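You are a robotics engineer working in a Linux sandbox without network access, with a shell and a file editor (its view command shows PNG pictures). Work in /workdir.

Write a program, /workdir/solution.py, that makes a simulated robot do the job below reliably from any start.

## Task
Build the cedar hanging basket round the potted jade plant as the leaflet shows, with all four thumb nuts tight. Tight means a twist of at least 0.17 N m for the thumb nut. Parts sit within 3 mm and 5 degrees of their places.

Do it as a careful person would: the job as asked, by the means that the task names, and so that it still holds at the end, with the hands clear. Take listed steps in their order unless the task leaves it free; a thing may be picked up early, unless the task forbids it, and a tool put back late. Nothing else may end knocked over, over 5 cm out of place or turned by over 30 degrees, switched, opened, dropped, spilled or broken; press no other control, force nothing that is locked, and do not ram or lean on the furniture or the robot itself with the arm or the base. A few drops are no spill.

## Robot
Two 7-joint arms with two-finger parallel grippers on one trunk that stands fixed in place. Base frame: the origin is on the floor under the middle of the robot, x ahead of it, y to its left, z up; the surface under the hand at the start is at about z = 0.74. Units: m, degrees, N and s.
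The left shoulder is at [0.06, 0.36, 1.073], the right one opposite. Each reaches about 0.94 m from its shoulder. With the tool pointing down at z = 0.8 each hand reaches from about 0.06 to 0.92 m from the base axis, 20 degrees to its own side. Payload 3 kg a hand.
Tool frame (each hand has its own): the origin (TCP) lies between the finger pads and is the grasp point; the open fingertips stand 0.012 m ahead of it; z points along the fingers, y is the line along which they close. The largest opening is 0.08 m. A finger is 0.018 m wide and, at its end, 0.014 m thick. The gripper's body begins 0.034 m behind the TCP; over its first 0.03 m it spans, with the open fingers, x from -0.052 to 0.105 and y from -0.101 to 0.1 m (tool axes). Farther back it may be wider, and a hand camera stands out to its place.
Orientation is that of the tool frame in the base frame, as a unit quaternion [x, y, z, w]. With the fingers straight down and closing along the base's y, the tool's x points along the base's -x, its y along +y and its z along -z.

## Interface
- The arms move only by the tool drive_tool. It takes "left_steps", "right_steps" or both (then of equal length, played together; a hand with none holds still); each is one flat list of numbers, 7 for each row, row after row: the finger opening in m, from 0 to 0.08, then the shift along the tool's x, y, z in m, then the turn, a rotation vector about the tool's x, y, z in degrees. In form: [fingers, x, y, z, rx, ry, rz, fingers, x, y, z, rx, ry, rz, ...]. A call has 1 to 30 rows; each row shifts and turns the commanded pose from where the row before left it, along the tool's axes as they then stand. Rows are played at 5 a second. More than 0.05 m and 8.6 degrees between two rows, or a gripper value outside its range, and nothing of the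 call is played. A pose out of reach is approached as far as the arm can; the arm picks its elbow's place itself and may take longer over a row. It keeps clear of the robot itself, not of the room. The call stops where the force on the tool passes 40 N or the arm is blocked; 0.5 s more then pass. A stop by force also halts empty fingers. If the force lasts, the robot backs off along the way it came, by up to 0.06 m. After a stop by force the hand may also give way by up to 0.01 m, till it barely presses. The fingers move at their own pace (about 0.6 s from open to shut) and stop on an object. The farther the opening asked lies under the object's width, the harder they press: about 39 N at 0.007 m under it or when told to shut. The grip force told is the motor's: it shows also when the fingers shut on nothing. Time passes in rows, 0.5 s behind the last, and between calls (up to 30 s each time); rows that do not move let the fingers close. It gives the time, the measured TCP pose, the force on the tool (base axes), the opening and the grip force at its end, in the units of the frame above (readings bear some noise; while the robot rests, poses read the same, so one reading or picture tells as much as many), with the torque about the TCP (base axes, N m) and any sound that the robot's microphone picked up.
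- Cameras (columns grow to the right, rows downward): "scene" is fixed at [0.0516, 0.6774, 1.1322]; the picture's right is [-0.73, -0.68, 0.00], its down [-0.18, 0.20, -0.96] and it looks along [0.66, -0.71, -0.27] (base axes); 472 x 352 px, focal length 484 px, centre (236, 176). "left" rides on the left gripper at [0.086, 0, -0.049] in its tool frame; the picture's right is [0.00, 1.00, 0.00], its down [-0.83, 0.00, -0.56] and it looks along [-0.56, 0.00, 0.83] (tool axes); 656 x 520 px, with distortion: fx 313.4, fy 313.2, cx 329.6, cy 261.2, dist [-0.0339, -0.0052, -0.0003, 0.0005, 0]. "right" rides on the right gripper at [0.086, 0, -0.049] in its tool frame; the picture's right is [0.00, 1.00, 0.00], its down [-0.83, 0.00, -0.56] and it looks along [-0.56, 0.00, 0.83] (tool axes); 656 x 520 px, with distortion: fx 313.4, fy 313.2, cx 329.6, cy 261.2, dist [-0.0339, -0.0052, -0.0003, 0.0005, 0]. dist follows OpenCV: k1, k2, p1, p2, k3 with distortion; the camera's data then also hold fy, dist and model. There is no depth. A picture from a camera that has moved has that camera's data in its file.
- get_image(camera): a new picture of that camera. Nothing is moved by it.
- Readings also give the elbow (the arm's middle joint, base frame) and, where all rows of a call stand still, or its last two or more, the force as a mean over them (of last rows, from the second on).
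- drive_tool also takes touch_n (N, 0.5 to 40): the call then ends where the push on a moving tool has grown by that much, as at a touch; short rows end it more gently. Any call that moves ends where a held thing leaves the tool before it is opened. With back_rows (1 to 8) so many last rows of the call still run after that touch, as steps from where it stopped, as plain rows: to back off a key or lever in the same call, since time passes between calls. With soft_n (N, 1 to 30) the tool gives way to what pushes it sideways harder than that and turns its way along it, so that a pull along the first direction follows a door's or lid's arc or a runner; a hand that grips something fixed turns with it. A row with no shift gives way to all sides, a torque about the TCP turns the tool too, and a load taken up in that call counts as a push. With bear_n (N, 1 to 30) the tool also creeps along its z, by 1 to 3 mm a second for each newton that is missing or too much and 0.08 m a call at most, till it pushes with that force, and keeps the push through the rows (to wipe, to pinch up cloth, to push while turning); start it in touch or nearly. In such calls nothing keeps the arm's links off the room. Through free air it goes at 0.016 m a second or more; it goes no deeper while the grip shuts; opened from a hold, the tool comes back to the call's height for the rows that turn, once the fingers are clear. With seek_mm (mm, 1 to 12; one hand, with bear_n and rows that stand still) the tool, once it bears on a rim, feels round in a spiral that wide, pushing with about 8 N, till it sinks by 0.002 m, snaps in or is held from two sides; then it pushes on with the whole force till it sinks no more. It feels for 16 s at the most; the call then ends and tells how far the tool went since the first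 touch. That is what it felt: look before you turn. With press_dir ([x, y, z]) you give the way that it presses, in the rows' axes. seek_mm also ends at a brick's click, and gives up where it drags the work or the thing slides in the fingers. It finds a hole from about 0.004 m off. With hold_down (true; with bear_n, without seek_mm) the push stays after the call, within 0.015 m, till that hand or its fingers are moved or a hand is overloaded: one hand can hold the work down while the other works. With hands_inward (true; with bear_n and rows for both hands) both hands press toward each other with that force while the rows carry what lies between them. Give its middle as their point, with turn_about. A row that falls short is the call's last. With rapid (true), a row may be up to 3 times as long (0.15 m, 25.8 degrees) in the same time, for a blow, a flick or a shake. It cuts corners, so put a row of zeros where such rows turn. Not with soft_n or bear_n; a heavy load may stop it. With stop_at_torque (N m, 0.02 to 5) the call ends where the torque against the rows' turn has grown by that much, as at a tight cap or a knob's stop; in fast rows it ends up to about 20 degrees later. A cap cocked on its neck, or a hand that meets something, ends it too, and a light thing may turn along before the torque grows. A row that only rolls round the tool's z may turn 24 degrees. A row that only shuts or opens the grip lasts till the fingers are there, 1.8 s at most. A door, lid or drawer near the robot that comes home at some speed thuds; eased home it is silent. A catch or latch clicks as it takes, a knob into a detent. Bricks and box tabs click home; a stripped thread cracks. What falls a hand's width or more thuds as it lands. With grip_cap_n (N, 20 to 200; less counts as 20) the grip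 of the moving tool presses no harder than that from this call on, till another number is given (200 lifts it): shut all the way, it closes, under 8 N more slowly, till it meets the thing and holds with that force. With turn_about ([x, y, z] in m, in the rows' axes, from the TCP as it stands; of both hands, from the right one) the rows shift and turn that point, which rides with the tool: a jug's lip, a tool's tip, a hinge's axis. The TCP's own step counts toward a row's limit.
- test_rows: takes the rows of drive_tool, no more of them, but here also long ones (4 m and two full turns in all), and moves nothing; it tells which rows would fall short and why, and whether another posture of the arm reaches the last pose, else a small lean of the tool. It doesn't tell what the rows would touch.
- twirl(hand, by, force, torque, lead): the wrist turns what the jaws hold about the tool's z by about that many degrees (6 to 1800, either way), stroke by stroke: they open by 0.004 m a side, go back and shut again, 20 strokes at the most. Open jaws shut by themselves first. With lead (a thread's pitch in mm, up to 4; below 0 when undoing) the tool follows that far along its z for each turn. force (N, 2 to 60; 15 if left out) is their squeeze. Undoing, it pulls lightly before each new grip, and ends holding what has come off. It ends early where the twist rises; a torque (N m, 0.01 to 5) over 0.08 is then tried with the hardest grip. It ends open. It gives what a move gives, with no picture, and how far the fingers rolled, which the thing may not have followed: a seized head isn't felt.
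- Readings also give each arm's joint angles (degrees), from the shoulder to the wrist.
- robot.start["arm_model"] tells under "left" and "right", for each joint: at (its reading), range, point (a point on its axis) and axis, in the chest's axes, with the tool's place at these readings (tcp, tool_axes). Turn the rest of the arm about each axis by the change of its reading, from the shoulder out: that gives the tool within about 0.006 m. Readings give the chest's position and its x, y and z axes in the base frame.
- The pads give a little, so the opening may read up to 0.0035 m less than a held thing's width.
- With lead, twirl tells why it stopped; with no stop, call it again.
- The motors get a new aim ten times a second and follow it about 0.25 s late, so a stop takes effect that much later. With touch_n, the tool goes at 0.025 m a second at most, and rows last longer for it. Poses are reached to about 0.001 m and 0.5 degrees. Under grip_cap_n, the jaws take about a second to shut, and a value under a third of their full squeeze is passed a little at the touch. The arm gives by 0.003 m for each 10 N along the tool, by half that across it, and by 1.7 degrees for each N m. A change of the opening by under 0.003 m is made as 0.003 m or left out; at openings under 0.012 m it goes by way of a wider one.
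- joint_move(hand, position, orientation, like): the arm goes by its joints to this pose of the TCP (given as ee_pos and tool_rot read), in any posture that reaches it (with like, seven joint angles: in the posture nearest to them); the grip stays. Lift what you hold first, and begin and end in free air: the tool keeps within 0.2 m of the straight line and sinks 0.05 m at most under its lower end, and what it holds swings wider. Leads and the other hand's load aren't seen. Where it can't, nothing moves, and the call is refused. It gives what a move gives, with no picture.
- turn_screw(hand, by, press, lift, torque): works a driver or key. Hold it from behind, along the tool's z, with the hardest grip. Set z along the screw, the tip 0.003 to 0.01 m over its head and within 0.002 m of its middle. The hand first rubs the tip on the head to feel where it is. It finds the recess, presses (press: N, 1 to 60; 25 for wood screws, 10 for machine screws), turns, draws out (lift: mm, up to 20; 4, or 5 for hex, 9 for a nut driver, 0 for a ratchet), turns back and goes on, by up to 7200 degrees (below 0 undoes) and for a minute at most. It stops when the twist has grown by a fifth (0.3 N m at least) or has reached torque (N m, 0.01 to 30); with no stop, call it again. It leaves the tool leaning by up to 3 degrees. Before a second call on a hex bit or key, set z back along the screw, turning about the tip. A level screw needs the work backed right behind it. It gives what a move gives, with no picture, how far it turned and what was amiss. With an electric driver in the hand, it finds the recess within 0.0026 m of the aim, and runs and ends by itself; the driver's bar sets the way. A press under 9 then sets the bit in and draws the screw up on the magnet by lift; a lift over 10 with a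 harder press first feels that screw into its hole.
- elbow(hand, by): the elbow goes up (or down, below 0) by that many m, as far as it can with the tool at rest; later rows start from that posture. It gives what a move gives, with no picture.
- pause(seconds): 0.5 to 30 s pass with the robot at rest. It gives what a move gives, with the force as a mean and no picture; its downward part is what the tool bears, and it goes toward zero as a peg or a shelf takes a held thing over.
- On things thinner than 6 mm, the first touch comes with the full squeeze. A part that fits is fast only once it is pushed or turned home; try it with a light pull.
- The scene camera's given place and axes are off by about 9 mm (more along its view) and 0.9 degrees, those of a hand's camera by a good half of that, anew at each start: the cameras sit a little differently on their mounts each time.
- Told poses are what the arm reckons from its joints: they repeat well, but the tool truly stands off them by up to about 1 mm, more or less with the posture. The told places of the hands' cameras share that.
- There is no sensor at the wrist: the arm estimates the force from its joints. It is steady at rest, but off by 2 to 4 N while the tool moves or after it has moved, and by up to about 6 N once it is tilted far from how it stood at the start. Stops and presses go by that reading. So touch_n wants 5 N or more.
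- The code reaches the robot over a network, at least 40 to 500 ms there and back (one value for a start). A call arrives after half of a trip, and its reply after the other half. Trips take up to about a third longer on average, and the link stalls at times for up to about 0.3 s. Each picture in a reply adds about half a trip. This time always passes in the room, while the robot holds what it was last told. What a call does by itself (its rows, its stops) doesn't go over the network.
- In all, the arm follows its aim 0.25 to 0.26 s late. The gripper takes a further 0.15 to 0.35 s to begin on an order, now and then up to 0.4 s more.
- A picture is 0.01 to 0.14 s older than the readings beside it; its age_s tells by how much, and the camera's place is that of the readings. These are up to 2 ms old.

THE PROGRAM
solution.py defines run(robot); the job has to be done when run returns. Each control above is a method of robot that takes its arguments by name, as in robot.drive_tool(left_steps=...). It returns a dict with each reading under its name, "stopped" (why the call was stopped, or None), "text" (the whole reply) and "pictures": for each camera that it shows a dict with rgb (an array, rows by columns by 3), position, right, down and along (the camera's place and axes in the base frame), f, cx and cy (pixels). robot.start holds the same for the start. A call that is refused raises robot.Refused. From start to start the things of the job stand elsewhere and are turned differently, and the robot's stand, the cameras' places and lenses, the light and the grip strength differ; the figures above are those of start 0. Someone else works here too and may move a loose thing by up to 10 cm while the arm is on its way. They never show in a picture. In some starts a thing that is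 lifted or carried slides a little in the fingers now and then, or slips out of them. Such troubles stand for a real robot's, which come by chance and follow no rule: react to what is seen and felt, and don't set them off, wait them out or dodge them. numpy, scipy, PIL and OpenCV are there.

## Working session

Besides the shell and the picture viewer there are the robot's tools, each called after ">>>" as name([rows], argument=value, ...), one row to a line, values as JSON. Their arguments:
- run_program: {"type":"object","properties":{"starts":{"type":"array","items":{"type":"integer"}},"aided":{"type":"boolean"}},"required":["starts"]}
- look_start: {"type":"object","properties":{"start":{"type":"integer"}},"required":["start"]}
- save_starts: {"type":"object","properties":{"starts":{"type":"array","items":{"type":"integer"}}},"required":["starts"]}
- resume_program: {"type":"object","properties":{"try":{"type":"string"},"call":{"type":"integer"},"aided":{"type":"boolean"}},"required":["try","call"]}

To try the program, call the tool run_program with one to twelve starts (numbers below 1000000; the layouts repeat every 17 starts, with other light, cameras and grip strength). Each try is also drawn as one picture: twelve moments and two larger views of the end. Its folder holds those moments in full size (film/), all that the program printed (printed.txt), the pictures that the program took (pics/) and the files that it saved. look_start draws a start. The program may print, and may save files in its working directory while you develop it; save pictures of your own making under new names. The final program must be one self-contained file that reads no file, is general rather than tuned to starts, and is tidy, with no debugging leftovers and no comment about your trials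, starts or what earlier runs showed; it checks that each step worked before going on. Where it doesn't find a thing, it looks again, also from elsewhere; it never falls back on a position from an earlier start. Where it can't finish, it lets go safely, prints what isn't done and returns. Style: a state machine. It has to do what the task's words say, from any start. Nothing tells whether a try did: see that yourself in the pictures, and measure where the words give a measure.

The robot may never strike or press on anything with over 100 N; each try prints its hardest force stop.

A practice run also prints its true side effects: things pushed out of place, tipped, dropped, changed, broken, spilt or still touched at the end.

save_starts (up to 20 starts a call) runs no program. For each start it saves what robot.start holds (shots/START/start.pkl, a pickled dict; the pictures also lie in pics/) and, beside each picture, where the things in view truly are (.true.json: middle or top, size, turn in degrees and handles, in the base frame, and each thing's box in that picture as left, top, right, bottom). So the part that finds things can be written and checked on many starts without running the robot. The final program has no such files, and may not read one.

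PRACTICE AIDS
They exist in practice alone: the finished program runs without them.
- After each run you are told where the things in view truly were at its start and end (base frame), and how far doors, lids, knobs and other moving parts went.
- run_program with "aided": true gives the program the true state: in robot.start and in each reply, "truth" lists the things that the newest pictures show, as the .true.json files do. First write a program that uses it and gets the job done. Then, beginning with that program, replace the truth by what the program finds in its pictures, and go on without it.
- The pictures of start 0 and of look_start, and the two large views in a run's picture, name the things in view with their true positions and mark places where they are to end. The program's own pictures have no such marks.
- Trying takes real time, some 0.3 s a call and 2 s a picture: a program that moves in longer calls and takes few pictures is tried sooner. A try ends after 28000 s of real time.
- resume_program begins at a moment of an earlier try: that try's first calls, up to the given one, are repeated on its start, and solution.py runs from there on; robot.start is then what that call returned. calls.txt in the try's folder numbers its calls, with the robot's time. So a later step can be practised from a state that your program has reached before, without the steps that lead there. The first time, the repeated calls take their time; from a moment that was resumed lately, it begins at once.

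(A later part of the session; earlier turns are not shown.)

View /workdir/v/m.png

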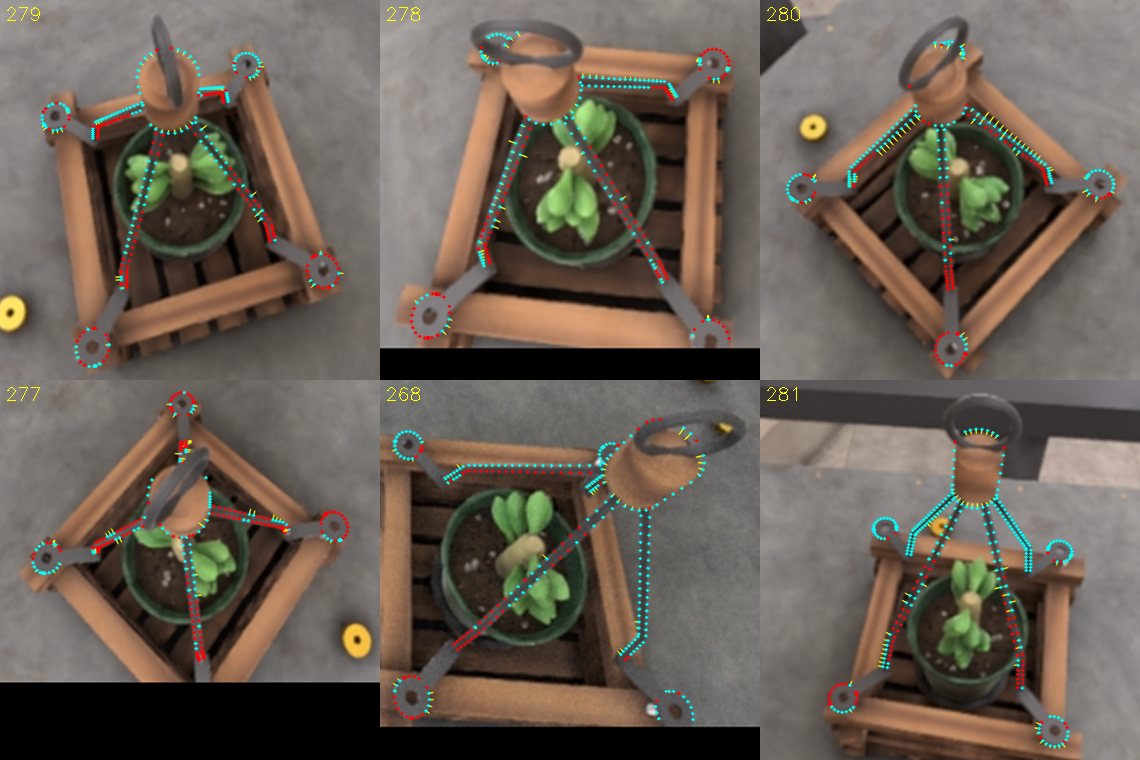

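```bash
cd /workdir; wc -l src/*; cat src/30_skills.py
```

```text
   124 src/10_core.py
   257 src/12_shapes.py
   133 src/15_view.py
   106 src/16_fit.py
   109 src/17_calib.py
   273 src/18_find.py
   222 src/20_arm.py
    96 src/22_room.py
   123 src/24_grips.py
   524 src/26_world.py
   375 src/30_skills.py
   175 src/40_job.py
    28 src/x_arm0.py
    31 src/x_drop.py
    15 src/x_e1.py
    50 src/x_e2.py
    13 src/x_e3.py
    33 src/x_e4.py
    21 src/x_e5.py
    26 src/x_e6.py
    44 src/x_e7.py
    33 src/x_exp.py
   111 src/x_log.py
     1 src/x_opt.py
    10 src/x_util.py
  2933 total


# ---------------------------------------------------------------- handling things

IN_HAND = {SLAT: (0.003, 0.0004, 0.002, 1.0, 4.0, 1.0), PLANT: (0.002, 0.001, 0.002, 3.0, 0.7, 0),
           HANGER: (0.002, 0.0004, 0.002, 1.5, 4.0, 2.0), NUT: (0.0007, 0.0003, 0.0015, 0.5, 3.0, 0)}
# The points of a part that lead the way onto the rods or into the ring, and how well they have to be lined up.
LEADS = {SLAT: (np.array([[-ROD_OFFSET, 0, -0.01], [ROD_OFFSET, 0, -0.01]]), 0.0011), PLANT: (np.zeros((1, 3)), 0.0012),
         HANGER: (CORNERS, 0.0011), NUT: (np.array([[0, 0, -0.008]]), 0.0007)}
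THREAD_TURN = 6 * 360                 # a nut meets its seat after about so many degrees
FULL_TWIST = 0.36                     # N m; about all that the pads can pass on to a nut
PROOF_TWIST = 0.22                    # N m; a nut that bears this is tight


class Hands:
    """What the hands do. Each skill checks its result and raises Trouble if it is not as it should be."""

    def __init__(self, world):
        self.world = world
        self.lay = None               # how the thing that was taken last lay before

    # ------------------------------------------------------------ going and looking

    def follow_route(self, arm, tool):
        *corners, tool = self.world.route(arm, tool)
        arm.cruise(*corners)
        if corners[-1].gap(tool)[0] > 0.001:
            arm.cruise(tool)

    def park(self, arm):
        if arm.pose.gap(arm.parking)[0] > 0.02:
            self.follow_route(arm, arm.parking)

    def travel(self, arm, tool):
        for other in self.world.arms:
            if other is not arm:
                self.park(other)
        self.follow_route(arm, tool)

    def locate(self, thing, views, give=STANDING, material=None):
        """Fits a thing to the views, of which the last one has to show it; in the end only by one material, if given."""
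        before, scene = thing.pose, self.world.standing
        share, count = fit(thing, views[-1:], scene, give, (0.008, 0.004, 0.002), riders=thing.slats(scene))
        if share < 0.4 or count < 10:
            thing.pose = before
            raise Trouble("the %s is not where it should be" % thing.shape.name)
        fit(thing, views, scene, give, (0.003, 0.0015), material)

    def recognise(self, part, view):
        """Finds out from a close view where and which way up a loose part lies."""
        if not Finder([view], self.world.level).recognise(part, self.world.standing, 0.45):
            raise Trouble("the %s is not where it should be" % part.shape.name)

    def measure_load(self, arm, view):
        """Fits the load's pose in the hand anew. Returns how far it has sunk in the fingers, or None if it is not seen."""
        load, before, trials = arm.load, arm.load.pose, []
        for sag in (0.0, 0.008, 0.016):
            load.pose = before.raised(-sag)
            share, _ = fit(load, [view], self.world.standing, IN_HAND[load.shape], (0.008, 0.004, 0.002, 0.0015), frame=view.tool)
            trials.append(Trial(share - 10 * sag, load.pose))
        best = max(trials, key=lambda trial: trial.share)
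        load.pose = best.pose if best.share > 0.35 else before
        view.held = [Thing(load.shape, load.pose)]
        return arm.pose.p[2] - (best.pose @ before.inverse())(arm.pose.p)[2] if best.share > 0.35 else None

    def watch(self, arm):
        """A picture that shows the load still well in the hand."""
        view = arm.look()
        sunk = self.measure_load(arm, view)
        if sunk is None or sunk > 0.006:
            raise Trouble("the %s has slid in the hand" % arm.load.shape.name)
        return view

    # ------------------------------------------------------------ taking and letting go

    def reach_for(self, move):
        """Brings the open fingers down to their grip, by eye."""
        arm, thing, grip = move.arm, move.thing, move.grip
        arm.opening, planned = grip.opening, thing.pose
        self.travel(arm, (planned @ grip.pose).raised(HOVER))
        views = [arm.look()]
        if thing.loose and grip.use is not Use.RAKE:
            self.recognise(thing, views[0])
            if np.any(np.array(planned.gap(thing.pose)) > (0.015, 12)):
                raise Surprise("the %s lies otherwise than was thought" % thing.shape.name)
        give = ANYHOW if thing.upright and thing.pose.tilt > 1 or self.world.perched(thing) else STANDING
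        self.locate(thing, views, give)
        for _ in range(2):
            tool = thing.pose @ grip.pose
            if not self.world.room(thing).clear(approach_hulls(arm, tool.raised(0.001), grip.opening), -0.0015):
                raise Trouble("the way to the %s is not free" % thing.shape.name)
            way = [tool.shifted(0.035 * unit(UP - tool.R[2, 1] * tool.R[:, 1])), tool] if len(views) == 1 else [tool]
            if not arm.move(*way, step=0.005, rest=3, touch_n=9):
                raise Trouble("the hand met something on its way to the %s" % thing.shape.name)
            arm.aim = arm.pose
            views.append(arm.look())
            self.locate(thing, views, give)
            if np.all(np.array(arm.pose.gap(thing.pose @ grip.pose)) < (0.0025, 2.0)):
                break

    def grasp(self, arm, width):
        arm.jaws(0.0)
        if abs(arm.width - width) > 0.003:
            raise Trouble("the fingers did not close on what they should")

    def take(self, move):
        arm, thing = move.arm, move.thing
        self.reach_for(move)
        nominal = move.grip.pose.inverse()
        place = nominal.shifted(((arm.pose.inverse() @ thing.pose).p - nominal.p) * (1, 0, 1))
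        self.grasp(arm, move.grip.width)
        self.lay = thing.pose
        arm.load, thing.base, thing.place = thing, arm, place
        arm.go(arm.aim.raised(thing.shape.lift), step=0.005)
        self.watch(arm)

    def let_go(self, arm, opening):
        """Opens the fingers and draws the hand back up."""
        if arm.load:
            arm.load.rest_on(None)
            arm.load = None
        arm.play([opening, opening] + arm.chain.path(arm.aim, arm.aim.raised(0.02), 0.01))
        arm.go(arm.chain.within(arm.aim.raised(HOVER - 0.02)))

    def tool_for(self, arm, pose):
        """The tool's pose that puts the load at a pose."""
        return pose @ arm.load.place.inverse()

    def set_down(self, arm, goal, opening):
        thing = arm.load
        self.travel(arm, self.tool_for(arm, goal.raised(thing.shape.lift)))
        if self.measure_load(arm, arm.look()) is not None:
            arm.go(self.tool_for(arm, goal.raised(0.006)), step=0.015)
        arm.move(arm.aim.raised(goal.p[2] - thing.pose.p[2] - 0.001), step=0.002, rest=1, touch_n=6)
        self.let_go(arm, opening)
        thing.pose = self.world.landing(thing.shape, Pose(thing.pose.p, goal.R))
        self.recognise(thing, arm.look())

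    # ------------------------------------------------------------ moving things on the table

    def perform(self, move):
        """Carries out a move that prepares the building."""
        if move.grip.use in (Use.SLIDE, Use.TUG):
            self.slide(move)
        elif move.grip.use is Use.RAKE:
            self.rake(move)
        else:
            self.take(move)
            self.set_down(move.arm, move.goal, move.grip.opening)

    def slide(self, move):
        arm, floor = move.arm, move.thing
        self.reach_for(move)
        self.grasp(arm, move.grip.width)
        hold = floor.pose.inverse() @ arm.aim
        way = [pose @ hold for pose in (self.world.sweep(move.goal) if move.grip.use is Use.SLIDE else (floor.pose, move.goal))]
        arrived = arm.play([pose for a, b in zip(way, way[1:]) for pose in arm.chain.path(a, b, 0.016, 4.0)] + way[-1:] * 2)
        floor.pose = flat_pose(*(arm.pose @ hold.inverse()).p[:2], self.world.level, (arm.pose @ hold.inverse()).yaw)
        self.let_go(arm, move.grip.opening)
        self.locate(floor, [arm.look()])
        if not arrived:
            raise Trouble("the basket stuck on its way")
        self.world.goal = None

    def rake(self, move):
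        """Draws a slat nearer. The hand leaves by the way it came, since the wrist may be bent back there."""
        arm, slat = move.arm, move.thing
        shift = at_height(move.goal.p - slat.pose.p, 0)
        self.reach_for(move)
        start = arm.aim
        arm.move(start.shifted(shift), step=0.005, rest=1, touch_n=15)
        slat.pose, pivot = slat.pose.shifted(shift - 0.003 * unit(shift)), Pose(arm.pose.p)
        arm.go(start, start.raised(HOVER), start.raised(HOVER).shifted(shift), step=0.015)
        view = arm.look()
        arm.go(start.raised(HOVER))
        poses = [pivot @ flat_pose(0, 0, 0, turn) @ pivot.inverse() @ slat.pose for turn in range(-30, 31, 5)]
        if not Finder([view], self.world.level).place(slat, poses, self.world.standing, 0.45):
            raise Trouble("the slat is not where it should be")

    # ------------------------------------------------------------ building parts in

    def line_up(self, arm, seat):
        """Brings the load to just above the rods' tips, over its seat (a pose in the floor's frame).

        Returns the level shift that is still to be made on the way down.
        """
        load, floor = arm.load, self.world.floor
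        leads, tolerance = LEADS[load.shape]
        entry = seat.raised(ROD_TOP - seat.p[2] - load.shape.low[2])
        self.travel(arm, self.world.outlook(arm, self.tool_for(arm, (floor.pose @ entry).raised(0.015))))
        views = []
        for attempt in range(5):
            if attempt:
                tool = self.tool_for(arm, self.corrected(load, (floor.pose @ entry).raised(0.004)))
                arm.go(tool.raised(0.01), tool, step=0.02)
            views = views[:1] + [self.watch(arm)]
            self.locate(floor, views, KNOWN, "steel" if load.shape is NUT else None)
            misses = ((floor.pose @ entry)(leads) - load.pose(leads)) * (1, 1, 0)
            if attempt and np.linalg.norm(misses, axis=1).max() < tolerance:
                break
        return 0.6 * misses.mean(0)

    @staticmethod
    def corrected(load, goal):
        """The goal, but with as much of the load's present turn as is too small for the wrist to set right."""
        twist = load.pose.twist_to(goal)
        twist[3:5] *= np.degrees(np.linalg.norm(twist[3:5])) > 0.8
        twist[5] *= load.shape is not NUT and abs(np.degrees(twist[5])) > 0.25
        return load.pose.nudged(twist)

    def enter(self, arm, seat):
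        """Lines the load up and lowers it past the rods' tips. If it catches, lifts it again and returns False."""
        miss = self.line_up(arm, seat)
        held, start = arm.load.place, arm.aim
        free = arm.move(start.shifted(miss - 0.014 * UP), step=0.002, rest=3, touch_n=9)
        self.watch(arm)
        if free and held.gap(arm.load.place)[1] < 2.0:
            return True
        arm.go(start.raised(0.01), step=0.005)
        return False

    def lower(self, arm, goal, wiggle):
        """Lowers the load into its seat; with a wiggle, after lifting and turning it a little. False if it sticks."""
        part = arm.load
        if wiggle:
            arm.move(arm.aim.raised(0.005), step=0.002, rest=3)
            self.watch(arm)
            arm.move(self.tool_for(arm, Pose(at_height(goal.p, part.pose.p[2] + 0.002), spin("z", wiggle) @ goal.R)), rest=2)
        for above, step in ((0.004, 0.005), (-0.001, 0.002)):
            drop = goal.p[2] + above - part.pose.p[2]
            if drop < 0 and not arm.move(arm.aim.raised(drop), step=step, rest=2, touch_n=9):
                break
        return part.pose.p[2] - goal.p[2] < 0.005

    def build_in(self, move):
        """Takes a slat, the plant or the hanger and lowers it into its seat."""
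        arm, part, floor = move.arm, move.thing, self.world.floor
        seat = floor.pose.inverse() @ move.goal
        self.take(move)
        if not any(self.enter(arm, seat) for _ in range(3)):
            raise Trouble("the %s catches on its way in" % part.shape.name)
        if not any(self.lower(arm, floor.pose @ seat, wiggle) for wiggle in (0, 0.5, -0.5)):
            raise Trouble("the %s sticks above its seat" % part.shape.name)
        hold = part.place.inverse()
        self.let_go(arm, move.grip.opening)
        part.pose = flat_pose(*part.pose.p[:2], (floor.pose @ seat).p[2], part.pose.yaw)
        self.inspect(arm, part)
        if part.shape is PLANT:
            self.centre(move._replace(grip=move.grip._replace(pose=Pose(move.grip.pose.p, hold.R))), seat)
        if not self.world.settle(part):
            raise Trouble("the %s does not sit in its seat" % part.shape.name)

    def inspect(self, arm, part):
        """Measures the basket and a part that was just put into it, in one picture."""
        view = arm.look()
        self.locate(self.world.floor, [view], KNOWN)
        self.locate(part, [view], KNOWN if part.shape is PLANT else SEATED)

    def measure_leaves(self, arm, plant):
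        """Measures the plant's yaw in a picture from right above it."""
        axes = tool_axes(arm.pose.yaw + 180, 20)
        self.travel(arm, Pose(plant.pose.p + 0.34 * UP - axes @ arm.lens.mount.p, axes))
        view = arm.look()
        offsets = np.arange(0.008, 0.027, 0.001)[:, None, None] * circle(UP, 180)
        yaw = leaf_yaw(offsets, view.sample("green", view.project(plant.pose.p + 0.13 * UP + offsets)))
        plant.pose = Pose(plant.pose.p, spin("z", plant.pose.yaw + wrap(yaw - plant.pose.yaw, 180)))

    def centre(self, move, seat):
        """The ring leaves the pot more play than its place allows: this sets it right, by its trunk."""
        arm, plant, grip = move.arm, move.thing, move.grip
        lead = np.zeros(6)
        for attempt in range(4):
            self.measure_leaves(arm, plant)
            miss = plant.pose.twist_to(self.world.floor.pose @ seat) * (1, 1, 0, 0, 0, 1)
            if np.linalg.norm(miss[:2]) < 0.0013 and abs(np.degrees(miss[5])) < 2.5:
                break
            lead += 0.7 * miss * (attempt > 0)
            start, end = plant.pose @ grip.pose, plant.pose.nudged(miss + lead) @ grip.pose
            arm.go(start.raised(HOVER))
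            arm.go(start, step=0.01)
            self.grasp(arm, grip.width)
            arm.move(start.raised(0.004), end.raised(0.004), end, step=0.002, turn=2.0, rest=2, touch_n=12)
            self.let_go(arm, grip.opening)
            plant.pose = plant.pose.nudged(miss)
            self.inspect(arm, plant)

    def start_nut(self, move):
        """Takes a nut and sets it on its rod."""
        arm, nut, floor = move.arm, move.thing, self.world.floor
        seat = floor.pose.inverse() @ move.goal
        self.take(move)
        miss = self.line_up(arm, seat)
        depth = (floor.pose @ seat).p[2] + THREAD_LENGTH - nut.pose.p[2]
        arm.move(arm.aim.shifted(at_height(miss, depth - 0.001)), step=0.0015, rest=2, touch_n=7)
        if nut.pose.p[2] - (floor.pose @ seat).p[2] > THREAD_LENGTH + 0.0025:
            arm.play([arm.aim] * 2, bear_n=8, seek_mm=3, press_dir=[float(v) for v in -UP @ arm.pose.R])
            arm.aim = arm.pose
        self.watch(arm)
        if nut.pose.p[2] - (floor.pose @ seat).p[2] > THREAD_LENGTH + 0.0025:
            raise Trouble("the nut did not go onto its rod")
        self.let_go(arm, move.grip.opening)
        self.inspect(arm, nut)
        if not self.world.settle(nut):
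            raise Trouble("the nut does not sit on its rod")

    def tighten(self, nut):
        """Turns a nut down, stroke by stroke, till it has stood the twist three times running."""
        world, seat = self.world, self.world.seat_of(nut)
        stroke = max(world.strokes(world.floor.pose, seat),
                     key=lambda s: min(s.width, 100) + s.pitch - s.arm.pose.gap(nut.pose)[0])
        if stroke.width < 30:
            raise Trouble("there is no room to turn the nut")
        arm = stroke.arm
        self.reach_for(Move(arm, nut, nut_grip(stroke.middle - nut.pose.yaw, stroke.pitch), nut.pose, []))
        axis = at_height(nut.pose.p, world.level + seat.p[2])

        def tool(yaw):
            return nut_grip(yaw, stroke.pitch).pose.shifted(axis)

        turned, stood, unloaded = 0.0, 0, []
        while stood < 3:
            if turned > THREAD_TURN + 720:
                raise Trouble("the nut does not tighten")
            back = [NUT_OPENING] + arm.chain.path(arm.aim, tool(stroke.high)) + [tool(stroke.high)]
            arrived = arm.play(back + [NUT_WIDTH, 0.0])       # shutting at one go would jolt the plant out of its place
            if not arrived or abs(arm.width - NUT_WIDTH) > 0.003:
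                raise Trouble("the fingers did not close on the nut")
            unloaded.append(arm.torque[2])
            limit = (FULL_TWIST if turned < THREAD_TURN + 180 else PROOF_TWIST) + np.median(unloaded) - arm.torque[2]
            nearly_down = stood or turned + stroke.width > THREAD_TURN - 60
            width, pace = (min(stroke.width, 45), 2.5) if nearly_down else (stroke.width, 8.0)
            free = arm.move(tool(stroke.high - width), turn=pace, rest=1, stop_at_torque=float(max(limit, 0.1)))
            if not free and "torque" not in arm.stopped:
                raise Trouble("the hand was stopped at the nut: %s" % arm.stopped)
            turned += wrap(stroke.high - arm.pose.yaw - 180)
            stood = 0 if free else stood + 1
        self.let_go(arm, NUT_OPENING)
        nut.place = Pose(seat.p)
        self.inspect(arm, nut)
        above, nut.place = nut.place.p[2] - seat.p[2], Pose(seat.p)
        if above > 0.003:
            raise Trouble("the nut is stuck above its seat")
        world.tight.append(nut)

    def overview(self, arm):
        """A picture of the whole basket from an arm's side."""
        floor = self.world.floor.pose
        yaw = bearing(floor.p - arm.chain.shoulder)
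        self.travel(arm, Pose(floor.p - 0.05 * heading(yaw) + 0.37 * UP, tool_axes(yaw, 5)))
        return arm.look()

    # ------------------------------------------------------------ after trouble

    def free(self, arm):
        """Puts down what a hand still holds: on a free spot, or if that has failed, right where it is. Then raises the hand."""
        load, world = arm.load, self.world
        if load:
            arm.jaws(0.0)
            self.measure_load(arm, arm.look())
        if load and arm.width > 0.003 and not world.threaded(load):
            lay, self.lay = self.lay, None
            if lay:
                return self.put_away(arm, lay)
            arm.move(arm.aim.raised(world.level - load.cloud[:, 2].min()), step=0.005, rest=1, touch_n=6)
        if load or arm.pose.p[2] < world.level + 0.3:
            self.let_go(arm, min(max(arm.opening, arm.width + 0.008, 0.02), OPEN))

    def put_away(self, arm, lay):
        load, opening = arm.load, min(arm.width + 0.012, OPEN)
        room = self.world.room(load)
        for spot in self.world.spots(load, False, None if Thing(load.shape, lay).upright else lay.R):
            if self.world.access(arm, self.tool_for(arm, spot.raised(0.003)), opening, room, 0.003) == []:
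                arm.move(arm.aim.raised(0.02), step=0.005, rest=1)
                return self.set_down(arm, spot, opening)
        raise Trouble("there is no room to put the %s down" % load.shape.name)
```

```bash
cd /workdir; cat src/40_job.py
```

```text
# ---------------------------------------------------------------- the job

# Where each hand looks from to take stock: x, y, z, yaw and pitch of the tool.
SURVEY = {"left": [(0.48, 0.16, 1.05, 0, 25), (0.62, 0.15, 1.06, 0, 10), (0.58, 0.10, 1.03, 55, 0), (0.58, 0.10, 1.03, 0, -5),
                   (0.58, 0.10, 1.03, -70, 0), (0.60, 0.10, 1.03, -130, 10), (0.68, 0.10, 1.03, -185, 0),
                   (0.74, 0.12, 1.08, -180, 25)],
          "right": [(0.50, -0.32, 1.05, 0, 25), (0.62, -0.42, 1.08, 0, 10), (0.66, -0.52, 1.08, 50, 10),
                    (0.72, -0.25, 1.08, -55, 10), (0.58, -0.08, 1.03, -55, 0), (0.58, -0.08, 1.03, 0, -5),
                    (0.58, -0.04, 1.03, 70, 0), (0.60, -0.04, 1.03, 130, 10), (0.68, -0.04, 1.03, 185, 0),
                    (0.74, -0.32, 1.08, 170, 25)]}
NOMINAL_LEVEL = 0.74
MOST_TROUBLES = 25
MOST_SEARCHES = 5
MOST_STEPS = 200


class State(Enum):
    SURVEY = "find the parts"
    UPRIGHT = "turn fallen parts the right way up"
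    SITE = "bring the basket's floor within reach"
    SLATS = "stack the slats"
    PLANT = "set the plant in the ring"
    HANGER = "put the hanger on the rods"
    NUTS = "put the nuts on and tighten them"
    CHECK = "check the basket"
    RECOVER = "free the hands"
    STOP = "stand clear"
    DONE = "done"


class Job:
    """The state machine. Each state is a method of its name that returns the next state."""

    def __init__(self, robot):
        self.robot = robot
        self.arms = [Arm(robot, name) for name in HANDS]
        self.world = self.hands = None
        self.troubles, self.searches, self.astray = 0, 0, []

    def run(self, state=State.SURVEY):
        steps = 0
        while state is not State.DONE:
            steps += 1
            state = State.STOP if steps > MOST_STEPS else state
            try:
                state = getattr(self, state.name.lower())()
            except (Trouble, self.robot.Refused) as trouble:
                print("Trouble (%s): %s" % (state.value, trouble))
                self.troubles += 1
                if state is State.STOP or self.troubles >= MOST_TROUBLES or self.searches >= MOST_SEARCHES:
                    state = State.DONE if state is State.STOP else State.STOP
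                else:
                    state = State.UPRIGHT if isinstance(trouble, Surprise) else State.RECOVER

    def look_round(self, arm):
        """One hand's views of the table; after each trouble from slightly other places."""
        lift = max([thing.cloud[:, 2].max() - 0.99 for thing in self.world.things] + [0.0]) if self.world else 0.0
        aside = min(0.015 * self.troubles, 0.04) * heading(137.5 * self.troubles)
        poses = [arm.chain.within(Pose(aside + (x, y, z + lift), tool_axes(yaw, pitch)))
                 for x, y, z, yaw, pitch in SURVEY[arm.name]]
        views = []
        arm.opening = OPEN
        for pose in poses:
            if self.world:
                self.hands.travel(arm, pose)
            else:
                arm.cruise(pose)
            views.append(arm.look())
        return views

    def survey(self):
        views, levels = [], []
        for arm, other in zip(self.arms, self.arms[::-1]):
            if not self.world:
                other.cruise(Pose(at_height(other.pose.p, 1.12), other.pose.R), other.parking)
                arm.go(Pose(at_height(arm.pose.p, 1.08), arm.pose.R))
            own = self.look_round(arm)
            levels.append(self.world.level if self.world else calibrate(arm.lens, own, NOMINAL_LEVEL))
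            views += own
        if None in levels:
            raise Trouble("the cameras could not be calibrated")
        finder = Finder(views, float(np.mean(levels)))
        things = finder.kit(self.world.things if self.world else [])
        missing = [shape.name for shape in KIT if lacking(shape, things)]
        self.searches = self.searches + 1 if missing else 0
        if missing:
            raise Trouble("not found: " + ", ".join(missing))
        if self.world:
            self.world.things = things
            for thing in sorted(things, key=lambda thing: thing.pose.p[2]):
                if thing.loose:
                    self.world.settle(thing)
        else:
            self.world = World(self.arms, finder.level, things, *finder.surroundings(things))
            self.hands = Hands(self.world)
        return State.UPRIGHT

    def upright(self):
        things = self.world.things
        fallen = list(filter(self.world.perched, things)) or [thing for thing in things if not thing.upright]
        if not fallen:
            return State.SITE
        self.hands.perform(self.world.toward_upright(fallen[0]))
        return State.UPRIGHT

    def site(self):
        move = self.world.toward_site()
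        if move is None:
            return State.SLATS
        self.hands.perform(move)
        return State.SITE

    def build(self, shape, state, following):
        """One move toward building in all parts of a kind."""
        if not self.world.loose(shape):
            return following
        move, direct = self.world.toward(self.world.loose(shape), self.world.seat_goals(shape))
        (self.hands.build_in if direct else self.hands.perform)(move)
        return state

    def slats(self):
        return self.build(SLAT, State.SLATS, State.PLANT)

    def plant(self):
        return self.build(PLANT, State.PLANT, State.HANGER)

    def hanger(self):
        return self.build(HANGER, State.HANGER, State.NUTS)

    def nuts(self):
        world = self.world
        slack = [nut for nut in world.built(NUT) if nut not in world.tight]
        if slack:
            self.hands.tighten(slack[0])
        elif world.loose(NUT):
            move, direct = world.toward(world.loose(NUT), world.nut_goals(*world.next_rod()))
            (self.hands.start_nut if direct else self.hands.perform)(move)
        else:
            return State.CHECK
        return State.NUTS

    def check(self):
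        world = self.world
        views = [self.hands.overview(arm) for arm in self.arms]
        self.hands.locate(world.floor, views, KNOWN)
        self.astray = [part for part in world.built() if not world.stays(part, views)]
        return State.STOP

    def recover(self):
        for arm in self.arms if self.world else []:
            self.hands.free(arm)
        return State.SURVEY

    def stop(self):
        for lack in self.lacks():
            print("Not done:", lack)
        for arm in self.arms if self.world else []:
            if arm.load or arm.opening == 0:
                self.hands.free(arm)
            self.hands.park(arm)
        return State.DONE

    def lacks(self):
        if not self.world:
            return ["the parts were not found, so nothing is built"]
        counts = [(len(self.world.loose(shape)), shape.name, "not built in") for shape in SEATS]
        counts.append((KIT[NUT] - len(self.world.tight), NUT.name, "not tight"))
        counts += [(1, part.shape.name, "not seen in its place") for part in self.astray]
        return ["%d x %s %s" % count for count in counts if count[0]]


def run(robot):
    Job(robot).run()
```

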